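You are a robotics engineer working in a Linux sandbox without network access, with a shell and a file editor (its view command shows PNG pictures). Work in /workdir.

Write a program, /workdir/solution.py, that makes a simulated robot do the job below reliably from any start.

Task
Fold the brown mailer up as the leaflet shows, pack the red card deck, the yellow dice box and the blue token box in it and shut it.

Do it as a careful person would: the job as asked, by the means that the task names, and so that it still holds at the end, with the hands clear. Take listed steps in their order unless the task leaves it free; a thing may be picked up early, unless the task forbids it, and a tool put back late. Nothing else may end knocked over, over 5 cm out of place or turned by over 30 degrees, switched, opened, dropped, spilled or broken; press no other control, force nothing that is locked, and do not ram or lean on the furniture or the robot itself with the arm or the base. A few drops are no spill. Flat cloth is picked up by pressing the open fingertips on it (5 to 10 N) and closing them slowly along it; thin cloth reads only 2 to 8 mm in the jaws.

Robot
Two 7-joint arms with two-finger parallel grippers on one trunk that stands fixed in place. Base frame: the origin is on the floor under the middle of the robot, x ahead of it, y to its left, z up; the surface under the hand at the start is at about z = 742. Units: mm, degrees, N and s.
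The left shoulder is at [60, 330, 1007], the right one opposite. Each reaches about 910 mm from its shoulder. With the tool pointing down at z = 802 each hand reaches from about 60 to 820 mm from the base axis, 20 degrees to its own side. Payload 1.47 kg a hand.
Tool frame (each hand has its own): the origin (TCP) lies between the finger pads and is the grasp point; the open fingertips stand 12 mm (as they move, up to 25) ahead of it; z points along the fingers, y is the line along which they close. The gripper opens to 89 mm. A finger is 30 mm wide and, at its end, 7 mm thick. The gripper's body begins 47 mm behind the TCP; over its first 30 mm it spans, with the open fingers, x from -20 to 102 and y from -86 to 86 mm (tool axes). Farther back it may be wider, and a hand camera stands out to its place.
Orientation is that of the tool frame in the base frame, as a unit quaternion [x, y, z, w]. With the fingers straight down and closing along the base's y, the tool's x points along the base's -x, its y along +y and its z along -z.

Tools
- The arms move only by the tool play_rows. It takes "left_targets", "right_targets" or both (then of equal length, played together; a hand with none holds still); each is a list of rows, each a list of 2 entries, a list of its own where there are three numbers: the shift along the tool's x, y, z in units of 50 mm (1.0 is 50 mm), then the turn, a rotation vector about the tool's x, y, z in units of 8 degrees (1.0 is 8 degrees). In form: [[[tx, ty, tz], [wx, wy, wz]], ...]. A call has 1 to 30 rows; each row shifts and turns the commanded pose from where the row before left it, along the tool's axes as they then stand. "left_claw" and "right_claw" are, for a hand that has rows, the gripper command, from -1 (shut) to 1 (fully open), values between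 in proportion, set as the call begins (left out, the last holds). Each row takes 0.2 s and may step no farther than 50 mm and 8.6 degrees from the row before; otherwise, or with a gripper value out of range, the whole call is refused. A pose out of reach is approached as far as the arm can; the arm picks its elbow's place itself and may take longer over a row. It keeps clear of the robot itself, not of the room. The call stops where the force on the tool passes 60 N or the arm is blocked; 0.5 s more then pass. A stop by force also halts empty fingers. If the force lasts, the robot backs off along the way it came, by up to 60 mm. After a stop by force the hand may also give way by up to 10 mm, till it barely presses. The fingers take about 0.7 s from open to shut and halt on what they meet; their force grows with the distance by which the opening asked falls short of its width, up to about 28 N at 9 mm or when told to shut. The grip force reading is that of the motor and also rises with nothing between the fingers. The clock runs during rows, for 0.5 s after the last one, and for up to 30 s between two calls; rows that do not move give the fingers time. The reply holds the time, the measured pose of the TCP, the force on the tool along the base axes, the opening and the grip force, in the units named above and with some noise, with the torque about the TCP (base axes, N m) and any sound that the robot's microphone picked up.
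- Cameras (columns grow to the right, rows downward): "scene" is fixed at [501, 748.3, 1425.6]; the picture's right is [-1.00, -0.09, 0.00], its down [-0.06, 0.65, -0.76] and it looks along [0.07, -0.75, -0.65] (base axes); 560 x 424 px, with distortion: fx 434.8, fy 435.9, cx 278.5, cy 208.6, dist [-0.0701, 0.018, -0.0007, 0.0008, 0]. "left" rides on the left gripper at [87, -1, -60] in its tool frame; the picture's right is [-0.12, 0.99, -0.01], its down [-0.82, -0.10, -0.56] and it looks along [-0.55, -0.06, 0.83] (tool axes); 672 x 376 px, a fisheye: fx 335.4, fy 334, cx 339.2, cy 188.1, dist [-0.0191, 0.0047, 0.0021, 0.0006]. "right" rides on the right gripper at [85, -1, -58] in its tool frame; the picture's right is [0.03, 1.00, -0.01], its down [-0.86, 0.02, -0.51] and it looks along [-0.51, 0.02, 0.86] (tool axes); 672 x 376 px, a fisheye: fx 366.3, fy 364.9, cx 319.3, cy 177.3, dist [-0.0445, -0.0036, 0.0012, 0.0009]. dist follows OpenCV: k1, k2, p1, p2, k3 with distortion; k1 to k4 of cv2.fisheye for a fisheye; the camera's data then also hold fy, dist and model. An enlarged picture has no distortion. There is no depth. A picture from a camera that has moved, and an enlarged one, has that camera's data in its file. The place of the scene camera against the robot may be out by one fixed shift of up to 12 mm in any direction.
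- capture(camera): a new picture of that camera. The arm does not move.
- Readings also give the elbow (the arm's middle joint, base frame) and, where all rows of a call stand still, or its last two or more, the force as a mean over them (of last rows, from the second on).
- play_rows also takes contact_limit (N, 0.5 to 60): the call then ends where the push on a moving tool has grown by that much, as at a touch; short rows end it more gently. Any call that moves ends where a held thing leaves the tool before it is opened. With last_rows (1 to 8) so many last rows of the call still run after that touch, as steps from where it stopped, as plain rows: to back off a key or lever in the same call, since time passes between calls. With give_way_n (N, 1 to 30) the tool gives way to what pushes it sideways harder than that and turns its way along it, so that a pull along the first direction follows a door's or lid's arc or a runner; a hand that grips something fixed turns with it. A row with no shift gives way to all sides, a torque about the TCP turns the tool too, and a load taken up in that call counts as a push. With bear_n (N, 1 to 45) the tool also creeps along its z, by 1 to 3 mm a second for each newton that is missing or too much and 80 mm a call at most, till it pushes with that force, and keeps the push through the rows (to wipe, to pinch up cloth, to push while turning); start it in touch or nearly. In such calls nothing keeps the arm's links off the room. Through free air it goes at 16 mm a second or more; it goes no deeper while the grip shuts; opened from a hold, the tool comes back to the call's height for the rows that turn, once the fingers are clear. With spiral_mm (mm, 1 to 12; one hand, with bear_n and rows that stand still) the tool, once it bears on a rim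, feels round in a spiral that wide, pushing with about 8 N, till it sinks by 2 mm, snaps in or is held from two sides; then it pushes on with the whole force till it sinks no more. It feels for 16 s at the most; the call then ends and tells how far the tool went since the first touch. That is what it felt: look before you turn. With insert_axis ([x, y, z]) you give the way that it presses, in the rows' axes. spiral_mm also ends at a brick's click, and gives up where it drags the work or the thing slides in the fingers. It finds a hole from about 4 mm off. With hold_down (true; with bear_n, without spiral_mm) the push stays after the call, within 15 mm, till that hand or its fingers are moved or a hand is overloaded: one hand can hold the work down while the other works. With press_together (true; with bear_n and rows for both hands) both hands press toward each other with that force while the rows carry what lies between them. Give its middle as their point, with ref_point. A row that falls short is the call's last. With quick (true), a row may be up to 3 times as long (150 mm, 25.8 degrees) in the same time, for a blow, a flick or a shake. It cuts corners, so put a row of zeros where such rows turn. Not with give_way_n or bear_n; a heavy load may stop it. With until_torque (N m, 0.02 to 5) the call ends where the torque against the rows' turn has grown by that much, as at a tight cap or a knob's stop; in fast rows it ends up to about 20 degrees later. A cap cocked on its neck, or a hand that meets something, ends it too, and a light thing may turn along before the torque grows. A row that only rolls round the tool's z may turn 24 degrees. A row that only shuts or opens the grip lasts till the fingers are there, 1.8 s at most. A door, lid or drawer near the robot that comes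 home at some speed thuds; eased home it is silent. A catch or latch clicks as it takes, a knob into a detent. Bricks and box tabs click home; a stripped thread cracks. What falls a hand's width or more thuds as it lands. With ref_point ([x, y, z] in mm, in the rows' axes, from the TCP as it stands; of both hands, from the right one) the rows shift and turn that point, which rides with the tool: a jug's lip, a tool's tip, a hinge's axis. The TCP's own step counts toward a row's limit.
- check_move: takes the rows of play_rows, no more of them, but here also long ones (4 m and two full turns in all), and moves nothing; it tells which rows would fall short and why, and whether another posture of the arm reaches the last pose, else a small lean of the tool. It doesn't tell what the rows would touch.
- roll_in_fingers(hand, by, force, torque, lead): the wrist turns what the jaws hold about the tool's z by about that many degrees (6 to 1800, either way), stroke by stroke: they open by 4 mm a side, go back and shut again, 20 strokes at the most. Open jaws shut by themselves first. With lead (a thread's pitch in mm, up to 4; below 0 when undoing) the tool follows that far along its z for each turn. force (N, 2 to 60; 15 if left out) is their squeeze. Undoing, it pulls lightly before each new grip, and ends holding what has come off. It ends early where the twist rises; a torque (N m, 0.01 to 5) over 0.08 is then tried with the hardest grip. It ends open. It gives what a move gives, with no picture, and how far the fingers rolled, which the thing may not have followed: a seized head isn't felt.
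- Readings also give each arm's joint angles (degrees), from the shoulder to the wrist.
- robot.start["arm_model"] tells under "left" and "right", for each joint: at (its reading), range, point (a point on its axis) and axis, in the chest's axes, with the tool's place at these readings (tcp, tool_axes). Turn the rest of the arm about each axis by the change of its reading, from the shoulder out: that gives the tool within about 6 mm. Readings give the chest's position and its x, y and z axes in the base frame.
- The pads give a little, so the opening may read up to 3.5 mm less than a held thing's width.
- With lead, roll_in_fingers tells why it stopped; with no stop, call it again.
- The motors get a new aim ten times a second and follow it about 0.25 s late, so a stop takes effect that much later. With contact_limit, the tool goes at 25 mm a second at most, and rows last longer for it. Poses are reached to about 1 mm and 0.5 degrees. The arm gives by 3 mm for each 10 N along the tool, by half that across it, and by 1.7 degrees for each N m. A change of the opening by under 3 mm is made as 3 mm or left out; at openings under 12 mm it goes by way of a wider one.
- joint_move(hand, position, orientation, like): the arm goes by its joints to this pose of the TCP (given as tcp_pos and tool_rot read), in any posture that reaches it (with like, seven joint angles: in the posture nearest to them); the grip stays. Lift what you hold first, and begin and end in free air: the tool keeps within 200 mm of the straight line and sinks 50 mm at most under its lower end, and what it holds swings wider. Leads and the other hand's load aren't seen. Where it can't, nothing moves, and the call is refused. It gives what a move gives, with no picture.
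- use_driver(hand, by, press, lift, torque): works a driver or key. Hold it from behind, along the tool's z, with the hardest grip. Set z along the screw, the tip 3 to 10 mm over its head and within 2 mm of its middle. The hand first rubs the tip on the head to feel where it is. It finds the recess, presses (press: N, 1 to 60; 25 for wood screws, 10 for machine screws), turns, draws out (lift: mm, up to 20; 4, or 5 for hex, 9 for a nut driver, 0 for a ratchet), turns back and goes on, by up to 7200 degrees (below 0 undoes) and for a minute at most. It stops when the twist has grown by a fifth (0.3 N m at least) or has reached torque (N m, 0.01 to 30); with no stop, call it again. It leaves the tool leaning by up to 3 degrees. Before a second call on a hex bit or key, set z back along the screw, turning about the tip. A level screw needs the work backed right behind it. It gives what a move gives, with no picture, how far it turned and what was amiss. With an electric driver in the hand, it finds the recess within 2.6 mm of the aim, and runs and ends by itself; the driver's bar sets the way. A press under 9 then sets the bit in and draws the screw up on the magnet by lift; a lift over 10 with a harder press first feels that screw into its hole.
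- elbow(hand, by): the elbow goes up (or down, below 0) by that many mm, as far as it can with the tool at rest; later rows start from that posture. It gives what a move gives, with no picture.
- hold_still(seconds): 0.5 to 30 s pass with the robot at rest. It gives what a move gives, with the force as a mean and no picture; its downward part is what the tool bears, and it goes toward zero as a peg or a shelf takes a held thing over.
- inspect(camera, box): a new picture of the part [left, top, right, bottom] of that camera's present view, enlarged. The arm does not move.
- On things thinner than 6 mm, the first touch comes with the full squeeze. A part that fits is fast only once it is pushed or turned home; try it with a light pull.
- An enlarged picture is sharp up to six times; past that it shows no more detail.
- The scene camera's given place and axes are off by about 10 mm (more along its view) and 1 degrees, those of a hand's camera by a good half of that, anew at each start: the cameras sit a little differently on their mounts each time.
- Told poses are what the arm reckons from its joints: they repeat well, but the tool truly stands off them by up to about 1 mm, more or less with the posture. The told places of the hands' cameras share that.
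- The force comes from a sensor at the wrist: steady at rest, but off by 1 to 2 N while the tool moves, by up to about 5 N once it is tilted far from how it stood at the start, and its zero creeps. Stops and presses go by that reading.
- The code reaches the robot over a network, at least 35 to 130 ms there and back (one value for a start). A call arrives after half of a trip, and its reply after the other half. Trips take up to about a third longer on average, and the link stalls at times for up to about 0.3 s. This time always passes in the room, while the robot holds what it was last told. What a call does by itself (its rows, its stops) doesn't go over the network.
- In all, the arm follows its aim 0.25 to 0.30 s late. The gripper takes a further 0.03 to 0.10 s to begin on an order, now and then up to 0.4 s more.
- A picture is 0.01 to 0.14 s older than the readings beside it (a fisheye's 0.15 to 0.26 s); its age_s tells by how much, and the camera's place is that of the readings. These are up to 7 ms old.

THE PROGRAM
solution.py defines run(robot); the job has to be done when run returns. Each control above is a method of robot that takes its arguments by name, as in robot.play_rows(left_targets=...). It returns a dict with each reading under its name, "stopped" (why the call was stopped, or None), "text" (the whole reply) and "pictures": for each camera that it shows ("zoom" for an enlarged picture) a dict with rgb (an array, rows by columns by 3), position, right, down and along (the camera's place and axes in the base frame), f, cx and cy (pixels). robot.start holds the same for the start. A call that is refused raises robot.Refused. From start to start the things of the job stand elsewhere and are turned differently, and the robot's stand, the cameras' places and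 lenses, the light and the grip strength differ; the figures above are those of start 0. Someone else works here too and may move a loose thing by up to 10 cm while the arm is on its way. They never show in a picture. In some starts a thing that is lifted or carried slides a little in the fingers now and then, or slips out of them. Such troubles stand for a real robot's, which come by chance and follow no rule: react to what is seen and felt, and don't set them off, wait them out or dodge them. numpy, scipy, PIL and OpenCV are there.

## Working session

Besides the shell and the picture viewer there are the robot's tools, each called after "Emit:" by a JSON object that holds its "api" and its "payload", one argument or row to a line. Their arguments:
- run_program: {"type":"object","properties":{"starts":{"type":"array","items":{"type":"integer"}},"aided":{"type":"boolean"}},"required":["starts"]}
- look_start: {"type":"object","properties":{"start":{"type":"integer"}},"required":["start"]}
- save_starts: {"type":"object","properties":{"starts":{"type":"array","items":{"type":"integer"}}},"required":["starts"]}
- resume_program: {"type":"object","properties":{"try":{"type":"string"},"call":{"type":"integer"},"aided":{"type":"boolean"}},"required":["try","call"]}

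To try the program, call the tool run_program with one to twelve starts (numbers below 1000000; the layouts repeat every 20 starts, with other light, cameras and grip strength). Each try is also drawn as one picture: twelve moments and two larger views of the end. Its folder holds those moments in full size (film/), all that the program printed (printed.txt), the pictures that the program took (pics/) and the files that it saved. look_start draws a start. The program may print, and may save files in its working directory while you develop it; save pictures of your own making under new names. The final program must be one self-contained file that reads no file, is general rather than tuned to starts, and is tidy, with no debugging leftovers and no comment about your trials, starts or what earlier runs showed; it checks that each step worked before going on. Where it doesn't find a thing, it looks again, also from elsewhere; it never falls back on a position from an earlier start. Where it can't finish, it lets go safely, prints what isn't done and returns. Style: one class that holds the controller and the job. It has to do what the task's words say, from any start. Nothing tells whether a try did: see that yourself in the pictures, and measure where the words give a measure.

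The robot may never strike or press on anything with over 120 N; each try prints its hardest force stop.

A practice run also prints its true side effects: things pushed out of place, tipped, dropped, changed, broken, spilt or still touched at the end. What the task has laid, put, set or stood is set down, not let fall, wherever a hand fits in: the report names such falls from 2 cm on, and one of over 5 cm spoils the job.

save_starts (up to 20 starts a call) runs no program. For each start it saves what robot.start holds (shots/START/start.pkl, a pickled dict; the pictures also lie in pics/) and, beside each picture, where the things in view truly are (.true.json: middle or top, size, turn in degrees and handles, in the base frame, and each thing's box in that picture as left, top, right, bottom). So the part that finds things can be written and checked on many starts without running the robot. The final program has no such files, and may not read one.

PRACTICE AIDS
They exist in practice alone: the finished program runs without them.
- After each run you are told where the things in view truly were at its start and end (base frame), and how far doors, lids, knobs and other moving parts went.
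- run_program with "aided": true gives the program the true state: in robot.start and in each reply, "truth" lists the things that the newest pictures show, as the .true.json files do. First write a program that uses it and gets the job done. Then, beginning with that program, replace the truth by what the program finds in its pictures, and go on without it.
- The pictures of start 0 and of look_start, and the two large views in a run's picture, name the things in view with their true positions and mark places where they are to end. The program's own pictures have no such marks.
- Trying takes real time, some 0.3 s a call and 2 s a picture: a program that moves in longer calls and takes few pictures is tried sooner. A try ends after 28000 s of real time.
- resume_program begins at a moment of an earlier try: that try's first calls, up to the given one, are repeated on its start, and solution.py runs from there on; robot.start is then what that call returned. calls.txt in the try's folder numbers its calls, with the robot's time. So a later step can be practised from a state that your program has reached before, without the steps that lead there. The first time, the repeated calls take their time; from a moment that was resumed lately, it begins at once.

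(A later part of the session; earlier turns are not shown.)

View /workdir/runs/047_start1/film.png

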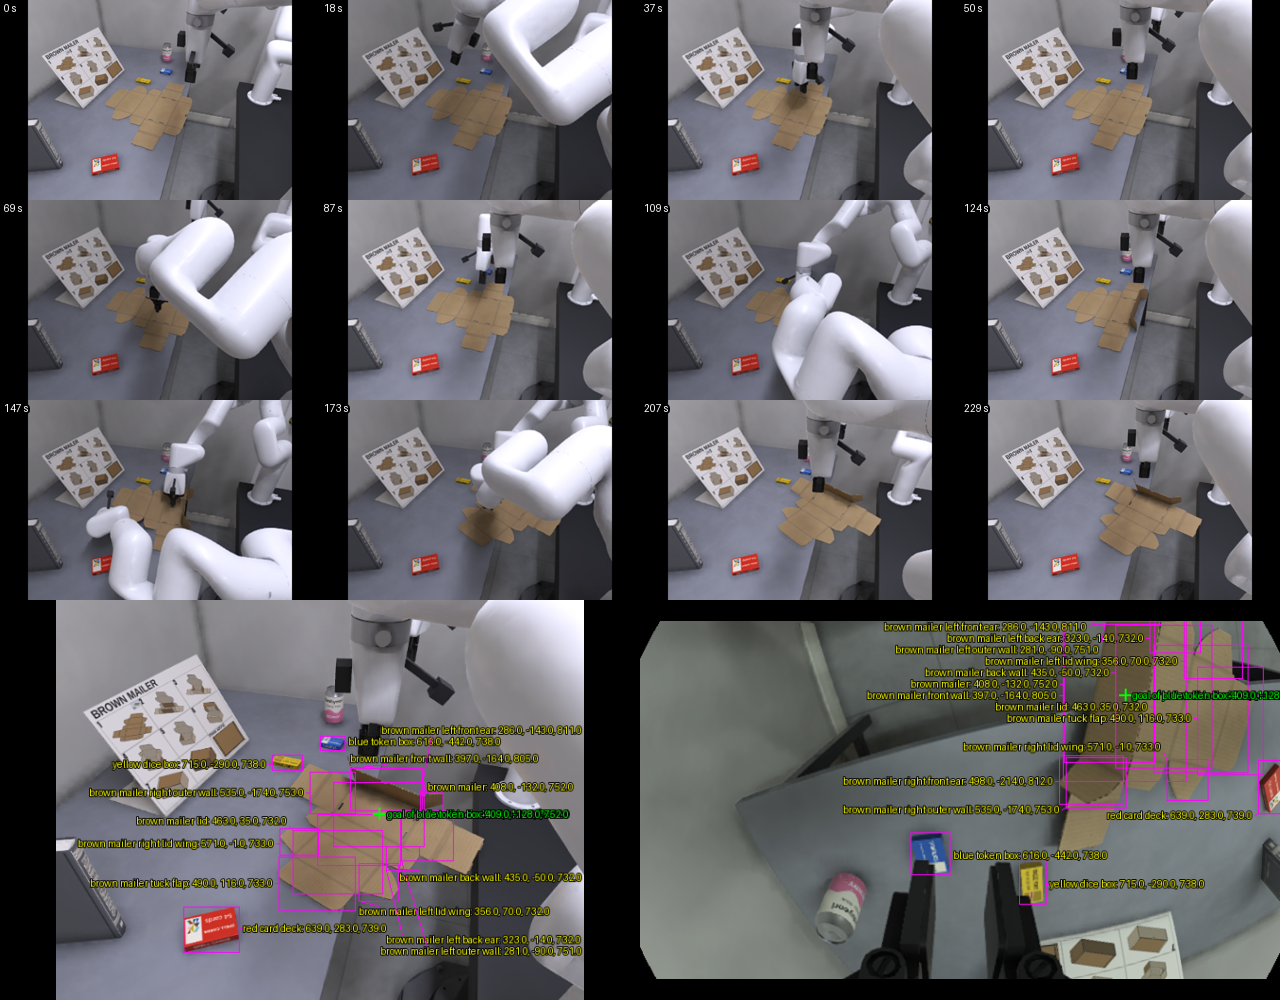

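```bash
cd /workdir && sed -n 100,122p runs/047_start1/calls.txt | cut -c1-260; cat runs/047_start17/log.txt | cut -c1-230
```

```text
100 140.1 s play_rows
101 141.6 s play_rows
102 142.8 s play_rows
103 144.4 s play_rows
104 146.7 s play_rows
105 148.5 s play_rows
106 153.3 s play_rows
107 155.1 s play_rows
108 156.5 s play_rows
109 157.5 s hold_still
110 157.6 s capture
111 157.7 s capture
112 157.8 s inspect
113 160.5 s joint_move
114 162.3 s play_rows
115 164.2 s play_rows
116 168.2 s play_rows
117 170.5 s play_rows
118 173.1 s play_rows
119 174.9 s play_rows
120 180.5 s hold_still
121 182.3 s play_rows
122 186.4 s play_rows
== 0 finding the mailer after call 0
   # 24 ['stopped in row 15 (left hand): the force on the tool changed by as much as was asked; the commanded ']
[29 48s] LOOK 0.98 [566.4 238.9   0.1] err[ 0.4 -0.1  0.1]
dims [208.8 110.8  74.2 730.9] [484.   9.]
== 1 raising the front and back walls after call 29
[33 51s] LOOK 0.99 [566.5 239.1   0. ] err[0.5 0.1 0. ]
[34] items 0.00 red err[ 1.3 -1.5  0.2 -2.  -1. ] yel err[ 0.5 -0.6  0.9 -2.1 -1.1] blu err[ 0.4 -0.2 -0.6 -0.8 -2.1]
[34 51s] slide blue token box to [ 660.  -120.   730.9]  M=[-0.5 -0.1  1.1] -0 t0
[38] items 1.00 blu err[ 1.3  0.4  0.1 -0.2 -0.7]
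[40 60s] on item r:[  93.6 -372.    15.5] f[-1.1 -0.6  4.9] o0  M=[-0.5 -0.1  1.1] -0 t0
[41 61s] slid r:[  93.8 -360.7   15.4] f[-0.6 -2.3  7.3] o0  M=[-0.5 -0.1  1.1] -0 t0
[47 66s] LOOK 0.99 [566.4 239.1   0. ] err[0.4 0.1 0. ]
[48] items 0.00 red err[ 1.  -1.  -0.  -2.9 -1.1] yel err[ 0.4 -0.6  1.  -2.1 -1.1] blu err[-0.2 -0.2 -1.6 -0.9 -2.5]
[48 66s] slide yellow dice box to [790.  -55.  730.9]  M=[-0.4 -0.1  1.1] -0 t0
[52] items 0.88 yel err[ 2.6  0.2  0.3 -2.1 -4.3]
[54 76s] on item r:[ 269.3 -201.    22.2] f[-1.  -0.1  3.7] o0  M=[-0.4 -0.1  1.1] -0 t0
[55 79s] slid r:[ 225.  -293.4   22. ] f[1.4 0.9 6.4] o0  M=[-0.4 -0.1  1.1] -0 t0
[61 84s] LOOK 0.99 [566.5 239.    0. ] err[0.5 0.  0. ]
[62] items 0.00 red err[ 1.1 -0.6  0.1 -2.9 -1.1] yel err[-0.1 -0.6  0.3 -3.6 -1.6] blu err[ 0.  -0.6 -1.4 -0.7 -2.4]
[62 84s] slide yellow dice box to [680.   30.  730.9]  M=[-0.5 -0.   1.1] -0 t0
[66] items 0.97 yel err[ 1.  -0.4  0.1 -3.5 -1.7]
[68 94s] on item r:[ 225.  -294.3   20. ] f[-0.8 -0.6  3.9] o0  M=[-0.5 -0.   1.1] -0 t0
[69 97s] slid r:[ 113.7 -207.7   19.9] f[-0.  -0.2  7.2] o0  M=[-0.5 -0.   1.1] -0 t0
[75 102s] LOOK 0.99 [566.5 239.    0. ] err[0.5 0.  0. ]
[76] items 0.00 red err[ 1.1 -0.8  0.3 -3.3 -1.1] yel err[-0.1  0.6 -0.5 -1.6 -1. ] blu err[ 0.1 -0.4 -1.4 -0.8 -2.4]
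[76 102s] slide blue token box to [ 680.  -140.   730.9]  M=[-0.5 -0.   1.1] -0 t0
[80] items 1.00 blu err[ 1.   0.1 -0.6 -0.1 -0.6]
[82 112s] on item r:[  93.7 -361.3   15.7] f[-1.  -1.1  5.1] o0  M=[-0.5 -0.   1.1] -0 t0
[83 113s] slid r:[ 114.5 -379.2   15.6] f[ 0.2 -0.7  7.1] o0  M=[-0.5 -0.   1.1] -0 t0
[89 118s] LOOK 0.99 [566.3 239.1   0. ] err[0.3 0.1 0. ]
[90] items 0.00 red err[ 0.9 -0.9  0.3 -3.2 -1.2] yel err[-0.3  0.5 -0.5 -1.7 -1. ] blu err[-0.5 -0.2 -2.  -0.7 -2.9]
[90 118s] slide red card deck to [700.  490.  730.9]  M=[-0.3 -0.1  1.1] -0 t0
[94] items 1.00 red err[-0.1 -0.4  0.1 -1.  -0.9]
[96 128s] on item l:[174.  260.   17.3] f[-2.3 -0.5  3.8] o0  M=[-0.3 -0.1  1.1] -0 t0
[97 130s] slid l:[136.1 250.4  17.6] f[ 1.3 -0.1  5.8] o0  M=[-0.3 -0.1  1.1] -0 t0
[103 136s] LOOK 0.98 [566.4 239.1   0. ] err[0.4 0.1 0. ]
[104] items 0.00 red err[ 1.4  0.5 -0.9 -1.2 -2. ] yel err[-0.2  0.5 -0.5 -1.6 -1. ] blu err[-0.4 -0.1 -2.1 -0.6 -3. ]
[109 140s] LOOK 0.98 [566.1 239.1   0.1] err[0.1 0.1 0.1]
   # 112 ['stopped in row 11 (left hand): the held thing left the tool; the commanded pose is now the measured ']
[113 149s] dragged l:[  3.2 138.3  -8.7] f[ 2.4  3.6 12.2] o82  M=[14.9  0.7  1.1] 4 t0
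   # 114 ['stopped in row 2 (left hand): the held thing left the tool; the commanded pose is now the measured o']
[122 157s] LOOK 0.98 [557.2 142.4  12.6] err[ 0.2  0.4 -0.4]
[127 161s] LOOK 0.99 [557.5 142.1  12.7] err[ 0.5  0.1 -0.3]
[130 167s] dragged r:[   2.  -140.2   -8.5] f[ 2.4 -1.  13.1] o82  M=[7.2 2.9 1.1] 0 t0
   # 131 ['stopped in row 2 (right hand): the held thing left the tool; the commanded pose is now the measured ']
[138 173s] LOOK 0.99 [548.5 143.7   8.9] err[ 0.5  0.7 -0.1]
[144 191s] 80 l:[-75.6  29.4  57.6] f[-3.5 -1.4 -3.6] o0 r:[ 44.2 -41.3   2. ] f[-2.3 -2.  27.5] o0 FW=75 M=[7.2 4.2 1.1] -1 t0
[145 194s] 150 l:[-9.1 29.5 40.2] f[-6.4  1.6  7.2] o0 r:[ 44.2 -41.2   2. ] f[-1.1 -1.3 26.7] o0 FW=140 LFE=-9 RFE=-9 M=[7.2 4.2 1.1] -1 t0
[147 201s] far l:[ 1.4 28.7 22.9] f[-16.1   8.1  24.6] o0 r:[ 44.3 -41.3   2. ] f[-0.9 -1.5 27.1] o0 FW=162 LFE=-79 RFE=-79 M=[7.2 4.2 1.1] -1 t0
[155 215s] LOOK 0.99 [552.7 146.9   7.5] err[ 0.7 -0.1 -0.5] FW=95 LFE=-44 RFE=-44
[159 217s] LOOK 0.99 [552.7 146.9   7.5] err[ 0.7 -0.1 -0.5] FW=95 LFE=-44 RFE=-44
[160] items 0.00 red err[ 1.5  0.3 -0.7 -1.1 -1.4] yel err[ 1.1 -0.7  0.5 -2.6 -1.7] blu err[ 0.2  0.5 -1.8 -0.7 -0.8]
[160 217s] slide blue token box to [ 705.  -200.   730.9] FW=94 LFE=-44 RFE=-44 M=[-0.7  0.2  1.1] 0 t0
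[164] items 1.00 blu err[ 0.7  0.4 -0.4 -0.1 -0.5]
[166 226s] on item r:[  90.1 -300.5   16.1] f[-0.9 -0.8  4.9] o0 FW=94 LFE=-44 RFE=-44 M=[-0.7  0.2  1.1] 0 t0
[167 228s] slid r:[ 105.7 -360.3   16.3] f[-1.3  1.3  7.7] o0 LFE=-44 RFE=-44 M=[-0.7  0.2  1.1] 0 t0
[173 233s] LOOK 0.99 [552.7 146.9   7.5] err[ 0.7 -0.1 -0.5] FW=95 LFE=-44 RFE=-44
[174] items 0.00 red err[ 1.7  0.3 -0.6 -1.  -1.4] yel err[ 1.2 -0.6  0.4 -2.4 -1.8] blu err[ 0.5 -0.1 -1.1 -1.  -1.4]
[174 233s] slide yellow dice box to [780.  -60.  730.9] FW=94 LFE=-44 RFE=-44 M=[-0.7  0.2  1.1] 0 t0
[178] items 1.00 yel err[ 1.  -0.2 -0.1 -1.4 -0.1]
[180 243s] on item r:[ 116.4 -196.1   17.5] f[-0.9 -0.5  4.7] o0 FW=94 RFE=-44 M=[-0.7  0.2  1.1] 0 t0
[181 245s] slid r:[ 198.5 -235.6   17.4] f[-1.  -0.8  7.4] o0 LFE=-44 RFE=-44 M=[-0.7  0.2  1.1] 0 t0
[187 250s] LOOK 0.99 [552.8 147.    7.6] err[ 0.8  0.  -0.4] FW=95 LFE=-44 RFE=-44
[188] items 0.00 red err[ 1.6  0.2 -0.6 -0.9 -1.3] yel err[ 0.6  0.2  0.2 -3.4 -1.4] blu err[ 0.8 -0.1 -1.3 -1.  -1.5]
[192 258s] pinched r:[-55.2 -49.   52.5] f[ 0.1 -0.3  0.9] o3 LFE=-44 RFE=-44 M=[ 0.2 -0.1  1.1] -1 t0
[197 261s] LOOK 0.99 [519.2 139.9  14.1] err[ 1.2 -0.1  0.1] LFE=-44 RFE=-44
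[199 266s] tilted r:[-56.8 -61.4  93.3] f[ 0.  -0.2  0.6] o3 FW=86 RFE=-44 RIW=2 ROW=5 RWT=2 M=[-1.1  0.4 52.1] -0 t15
[205 276s] pinned r:[  3.8 -29.4   6.5] f[-5.6 -3.7 17.3] o0 BW=8 FW=94 LFE=-44 L=6 RFE=-44 M=[-8.1 -3.   1.1] -0 t0
[206 281s] 66 l:[156.6  62.2 190.9] f[ 1.9  2.  -1.9] o0 BW=59 FW=94 L=10 RFE=-44 TF=3 M=[-5.9 -2.5  1.1] -1 t0
[212 285s] LOOK 0.95 [513.  136.3  12.9] err[ 0.   1.3 -0.1] FW=95 BW=31 LFE=-44 RWT=3 RFE=-43
[216 296s] 128 l:[-72.6  61.4 177.4] f[ 1.1  2.1 -1.4] o0 BW=23 LFE=-43 RFE=-43 M=[-82.  -26.7   1.1] 22 t0
[218 301s] 150 l:[ 6.5 15.5 35.5] f[ 0.8  0.6 -0.9] o0 r:[  16.9 -227.     1.8] f[-6.9 -2.8 22.4] o0 BW=23 RFE=-43 M=[-82.  -26.7   1.1] 22 t0
[220 308s] far l:[-8.2 15.1  7.8] f[ 3.1  4.8 30.7] o0 r:[  17.  -227.     1.8] f[-5.8 -2.6 21.3] o0 FW=94 RFE=-43 M=[-82.  -26.7   1.1] 22 t0
[229 322s] LOOK 0.73 [442.   93.1  35.3] err[3.  1.1 0.3] FW=96 BW=-14 L=24 TF=-9 LLW=7(1) LFE=-45 LBE=9(0) RWT=5(-0) RIW=3(0) RLW=8 RFE=-43 RBE=17
[233 326s] LOOK 0.75 [440.4  92.7  35.2] err[1.4 0.7 0.2] FW=97(94) BW=-9 L=16 TF=-6 LLW=6(1) LFE=-45 LBE=8(0) RWT=5(-0) RIW=3(0) RLW=6 RFE=-41(-43) RBE=11
[234] items 0.00 red err[ 1.6 -0.8 -0.8 -0.9 -1.4] yel err[ 1.1  0.4  0.5 -3.3 -1.3] blu err[ 1.   0.3 -0.5 -1.  -0.5]
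[238 335s] pinched r:[-55.5 -50.   52.3] f[ 0.1 -0.6  1. ] o3 BW=7 FW=84 LFE=-43 RFE=-43 M=[-0.7 -0.4  7.1] -0 t6
[243 338s] LOOK 0.84 [519.8 139.5  14.4] err[ 2.8 -0.5  0.4] FW=93(84) BW=-4(7) L=8 TF=-3 LWT=3 LIW=3 LLW=4 LFE=-47(-43) LBE=4(0) ROW=-3(0) RWT=5(-0) RIW=3(0) RLW=3 RFE=-40(-43) RBE=4(0)
[245 343s] tilted r:[-57.7 -60.6  92.7] f[-0.  -0.4  0.6] o3 BW=9 FW=79 LFE=-43 RFE=-43 RIW=2 ROW=5 RWT=3 M=[-2.8  0.2 57.1] -0 t19
[251 353s] pinned r:[  4.  -28.7   6.5] f[-4.9 -4.  16.4] o0 BW=13 LFE=-43 RFE=-43 M=[-4.1 -0.5  1.1] 1 t0
[252 358s] 66 l:[157.6  64.2 191.6] f[ 1.8  2.2 -1.7] o0 BW=60 L=10 RFE=-43 TF=2 M=[-3.1 -0.8  1.1] 1 t0
[258 362s] LOOK 0.97 [516.3 139.   14.4] err[ 0.3  1.  -0.6] BW=29 L=5(2) LLW=4(1) LFE=-44 LBE=3 RWT=4(0) RFE=-43
[262 373s] 128 l:[-71.2  64.4 179.2] f[ 1.7  1.9 -0.8] o0 LFE=-43 L=8 RFE=-43 TF=2 M=[-0.5 -0.9  1.1] 1 t0
[264 378s] 150 l:[13.8 17.6 43.9] f[7.  0.7 8.5] o0 r:[  18.9 -226.4    2. ] f[-5.3 -1.7 21.1] o0 BW=139 LBE=-3 LFE=-43 L=2 RBE=-3 M=[-3.7 -1.1  1.1] 2 t0
[266 385s] far l:[ 1.6 17.3 23.2] f[ 5.   5.3 40.2] o0 r:[  18.9 -226.4    1.9] f[-6.7 -2.1 22.7] o0 BW=163 FW=49 LBE=-79 LFE=-43 L=-6 RBE=-79 M=[-3.7 -1.1  1.1] 2 t0
[275 399s] LOOK 0.99 [512.2 136.1  16. ] err[ 1.2  0.1 -0. ] FW=73 BW=96 LFE=-43 LBE=-42 RFE=-44 RBE=-44
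== 2 folding the left ears after call 275
[279 406s] pinched r:[-56.  -50.   52.5] f[ 0.  -0.4  0.7] o3 BW=94 LFE=-43 RBE=-41 RFE=-43 M=[ 0.4 -1.3  1.1] 0 t0
[284 410s] LOOK 0.94 [572.6  69.4   0. ] err[0.6 0.4 0. ] FW=82(90) LFE=-41 LBE=-42 RWT=2(-0) RFE=-39(-43) RBE=-41
[288 427s] far l:[39.1 73.8 27.3] f[-0.8  3.6 -2.1] o0 BW=80 LBE=149 LFE=-43 RFE=-43 M=[ 0.4 -1.4  1.1] -1 t0
[294 445s] far l:[-32.8  75.2  27.2] f[ 1.4  2.8 -1.3] o0 BW=81 LBE=87 LFE=155 RBE=-39 RFE=-43 M=[-1.6 -0.4  1.1] -0 t0
[301 452s] LOOK 0.97 [572.4  69.2  -0.2] err[ 0.4  0.2 -0.2] FW=85(90) BW=82 RWT=3(-0) RFE=-39(-43) RBE=-39
== 3 folding the right ears after call 301
[308 458s] LOOK 0.98 [572.7  69.   -0.3] err[ 0.7 -0.  -0.3] BW=82 RFE=-43 RBE=-40
[312 466s] pinched l:[-56.4  49.7  52. ] f[ 0.1  0.8 -0.7] o3 BW=82 LBE=87 RFE=-43 M=[-1.7  0.   1.1] 0 t0
[317 470s] LOOK 0.95 [544.4 200.1  -0.2] err[ 1.4  0.1 -0.2] BW=82 LBE=90(87) RFE=-44 RBE=-40
[321 486s] far r:[ 38.7 -73.8  27.3] f[-0.5 -1.2  0.8] o0 BW=76 LBE=87 RBE=146 RFE=-43 M=[0.6 0.9 2.1] 0 t0
[327 505s] far r:[-32.1 -74.4  27.1] f[ 1.  -0.9  0.5] o0 BW=77 LBE=87 RBE=85 RFE=154 M=[-1.4 -0.2  1.1] 0 t0
[334 512s] LOOK 0.97 [544.9 200.7  -0.1] err[ 0.9  0.7 -0.1] BW=78 LBE=90(87) RBE=88(85)
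== 4 rolling the right side wall after call 334
[338 519s] down r:[  -4.9 -250.1   13.2] f[ 0.  -0.6  0.3] o0 l:[-56.6  50.   52.7] f[ 0.1  1.  -0.8] o3 BW=77 LBE=87 RIW=5 ROW=9 RWT=5 M=[-0.9  0.3  1.1] 0 t0
[339 523s] 85 r:[  -8.4 -121.4  135.3] f[ 0.3 -1.3  0.5] o0 BW=77 LBE=87 RBE=87 RIW=7 ROW=82 RWT=7 M=[-1.9  0.3  1.1] 0 t0
[344 534s] nudge r:[  57.6 -117.   132.7] f[ 0.7 -0.5  0.6] o0 BW=92 LBE=87 L=2 RBE=88 RLW=3 M=[-2.9  0.3  2.1] -1 t1
[350 539s] LOOK 0.91 [543.5 201.7  -0.4] err[ 0.5  0.7 -0.4] BW=93 LBE=91(87) ROW=38
[355 551s] astride r:[ -5.  -79.1  52.8] f[-0.1 -1.   2.1] o73 BW=71 LBE=87 RBE=97 RIW=49 RLW=11 RWT=62 M=[-0.5 -1.7  2.1] 0 t1
[359 555s] b154 r:[ -4.6 -85.4  30.3] f[-2.4 -1.3 14.3] o39 BW=71 LBE=87 RBE=92 RIW=101 RLW=11 RWT=45 M=[-0.5  0.3  1.1] 0 t0
[360 556s] o22 -8 r:[ -6.2 -92.6  30.2] f[0.  3.4 4.9] o32 BW=71 LBE=87 RIW=113 RLW=11 RWT=40 M=[-1.4 -3.7  1.1] 0 t0
[361 558s] o0 -3 r:[ -7.3 -95.3  30.6] f[0.1 6.7 3.4] o32 BW=71 LBE=87 RIW=114 RLW=11 RWT=39 M=[-2.4 -5.7  1.1] -1 t0
[362 560s] o0 6 r:[  -8.4 -100.4   31.1] f[-0.7 12.3  2.9] o30 BW=70 LBE=87 RIW=115 RLW=11 RWT=40 M=[ -3.4 -10.7   2.1] -1 t1
[363 562s] o0 11 r:[  -9.2 -103.3   32.3] f[-0.  15.9  2. ] o29 BW=70 LBE=87 RIW=116 RLW=11 RWT=41 M=[ -3.4 -12.7   3.1] -1 t1
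[364 563s] o0 15 r:[  -9.7 -105.2   32.4] f[-0.1 17.4  2. ] o28 BW=70 LBE=87 RIW=116 RLW=11 RWT=42 M=[ -4.4 -13.7   3.1] -1 t1
[369 570s] b154 r:[ -4.6 -86.8  25.5] f[-0.1  0.2  5.4] o38 BW=70 LBE=87 RIW=108 RLW=11 RWT=43 M=[0.5 0.3 2.1] 0 t1
[370 571s] o22 -8 r:[ -7.  -94.4  26.1] f[-0.3  3.2 -1.8] o30 BW=70 LBE=87 RIW=115 RLW=11 RWT=42 M=[-1.4 -4.7  2.1] -1 t0
[371 573s] o0 -3 r:[ -7.7 -97.1  26.4] f[-0.3  6.5 -2.3] o30 BW=70 LBE=87 RIW=115 RLW=11 RWT=42 M=[-1.4 -6.7  2.1] -1 t0
[372 575s] o0 6 r:[  -9.5 -103.2   26.8] f[-0.6 11.4 -2.7] o26 BW=70 LBE=87 RIW=117 RLW=11 RWT=44 M=[ -3.4 -10.7   2.1] -1 t1
[373 576s] o0 11 r:[  -8.9 -105.8   27.8] f[-0.7 13.9 -3.2] o24 BW=69 LBE=87 RIW=118 RLW=11 RWT=46 M=[ -2.4 -12.7   3.1] -1 t1
[374 578s] o0 15 r:[  -8.5 -111.7   26.9] f[-0.6 12.4 -3.5] o11 BW=69 FW=88 LBE=87 RIW=125 RLW=11 RWT=53 M=[ -2.4 -12.7   4.1] -1 t2
[377 583s] off r:[  -5.1 -100.5   97.9] f[ 0.2 -0.5  0.1] o30 BW=69 LBE=87 RBE=85 RIW=74 RLW=11 ROW=51 RWT=29 M=[-0.5 -0.7  2.1] -1 t0
[381 589s] seated r:[ -1.5 -94.5  80.1] f[-2.1  0.8 14.9] o0 BW=69 LBE=87 RBE=93 RIW=86 RLW=11 ROW=44 RWT=34 M=[-0.5 -0.7  2.1] 0 t0
[387 593s] LOOK 0.99 [544.1 200.8  -0.6] err[ 1.1 -0.2 -0.6] BW=71 L=-3(-0) ROW=42 RWT=52 RIW=50 RLW=6 RBE=88(85)
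[390 602s] nudge r:[  58.2 -116.4  134.1] f[ 2.4 -1.5  1.2] o0 FW=92 LBE=87 L=4 RBE=85 RIW=74 RLW=9 RWT=30 M=[-2.1 -0.9  3.1] -0 t2
[396 607s] LOOK 0.98 [544.3 201.7  -0.3] err[ 1.3  0.7 -0.3] LBE=90(87) ROW=43 RWT=51 RIW=49 RLW=9
[399 613s] astride r:[ -2.5 -77.6  58. ] f[-0.2 -4.3  7.4] o76 LBE=87 L=-9 RBE=153 RIW=98 RLW=133 ROW=80 RWT=13 M=[2.7 3.3 1.1] 2 t0
   # 403 ['stopped in row 2 (right hand): the arm was blocked; the commanded pose is now the measured one']
[403 619s] b154 r:[  0.2 -73.4  60.8] f[-0.6 -3.   1.9] o63 LBE=87 L=-7 RBE=159 RIW=108 RLW=130 ROW=84 M=[4.7 6.3 2.1] 2 t0
   # 404 ['stopped in row 9 (right hand): the arm was blocked; the commanded pose is now the measured one']
[404 622s] o22 -8 r:[ -0.7 -75.3  61.7] f[ 1.6 12.8 34.6] o60 LBE=87 L=-7 RBE=156 RIW=110 RLW=128 ROW=85 M=[3.7 5.3 1.1] 2 t0
   # 405 ['stopped in row 8 (right hand): the arm was blocked; the commanded pose is now the measured one']
   # 409 ['stopped in row 2 (right hand): the arm was blocked; the commanded pose is now the measured one']
[409 629s] b154 r:[  0.2 -72.9  60.1] f[-1.  -3.5  3.2] o59 LBE=87 L=-7 RBE=156 RIW=111 RLW=137 RWT=-3 M=[4.7 4.3 1.1] 2 t0
   # 410 ['stopped in row 9 (right hand): the arm was blocked; the commanded pose is now the measured one']
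[410 632s] o22 -8 r:[ -1.4 -76.5  61.3] f[ 2.7 14.3 35.4] o56 LBE=87 L=-5 RBE=151 RIW=114 RLW=128 ROW=88 RWT=-6 M=[2.7 2.3 1.1] 2 t0
   # 411 ['stopped in row 8 (right hand): the arm was blocked; the commanded pose is now the measured one']
   # 415 ['stopped in row 2 (right hand): the arm was blocked; the commanded pose is now the measured one']
[415 639s] b154 r:[  0.1 -74.2  58.8] f[-1.1 -3.   4.7] o57 LBE=87 L=-5 RBE=149 RFE=105 RIW=112 RLW=140 RWT=-4 M=[3.7 1.3 1.1] 2 t0
   # 416 ['stopped in row 8 (right hand): the arm was blocked; the commanded pose is now the measured one']
[416 642s] o22 -8 r:[ -1.9 -77.3  59.9] f[ 1.9 13.6 34.1] o55 BW=88 LBE=87 L=-4 RBE=143 RIW=116 RLW=129 RWT=-9 M=[ 2.7 -0.7  1.1] 2 t0
   # 417 ['stopped in row 8 (right hand): the arm was blocked; the commanded pose is now the measured one']
   # 419 ['stopped in row 3 (right hand): the held thing left the tool; the commanded pose is now the measured ']
[420 649s] off r:[ -1.7 -80.1 130. ] f[ 0.2 -0.4  0.2] o30 LBE=87 LOW=2 L=-2 RBE=95 RIW=88 RLW=80 ROW=70 RWT=11 M=[ 2.8 -5.7  6.1] 2 t3
[424 656s] seated r:[ -2.3 -93.8  76.8] f[-2.4  0.1 13.9] o0 LBE=87 RBE=102 RIW=94 RLW=80 ROW=69 RWT=18 M=[ 2.7 -3.7  2.1] 2 t0
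[430 660s] LOOK 0.91 [549.4 198.7   1.6] err[2.4 0.7 0.6] FW=87 BW=81 L=-4(-2) LBE=89(87) ROW=60 RWT=53 RIW=49(90) RLW=9
[433 667s] nudge r:[  57.4 -117.   132.8] f[ 0.1 -0.4  0.5] o0 BW=80 FW=88 LBE=87 RBE=95 RLW=80 ROW=60 RWT=16 M=[-2.4 -0.6  2.1] 0 t1
[439 672s] LOOK 0.91 [549.1 199.1   1.5] err[ 2.1  1.1 -0.5] FW=87 BW=81 L=-4 LBE=90(87) ROW=61 RWT=52 RIW=48(90) RLW=9(80)
[442 679s] nudge r:[  57.5 -115.9  132.9] f[ 0.  -0.5  0.6] o0 BW=80 FW=88 LBE=87 RBE=95 RLW=80 ROW=60 RWT=16 M=[-2.1 -1.1  2.1] 0 t1
[448 684s] LOOK 0.91 [549.1 198.9   1.5] err[ 2.1  0.9 -0.5] FW=87 BW=80 L=-4 LBE=90(87) ROW=61 RWT=51 RIW=47(90) RLW=9(80)
[448 684s] TROUBLE the right side wall does not lock l:[-57.6  49.   54.2] f[ 0.5  1.4 -1.4] o3 r:[  34.9 -195.7  222. ] f[ 0.1 -0.4  0.7] o0 BW=80 FW=88 LBE=87 RLW=80 M=[-2.1 -0.8  2.1] 0 t1
[-74.6  34.7  71.7 138.1  -6.6  31.5 -89.2] [ -15.3   29.5   49.4   93.3    0.4   54.7 -137.1]
```

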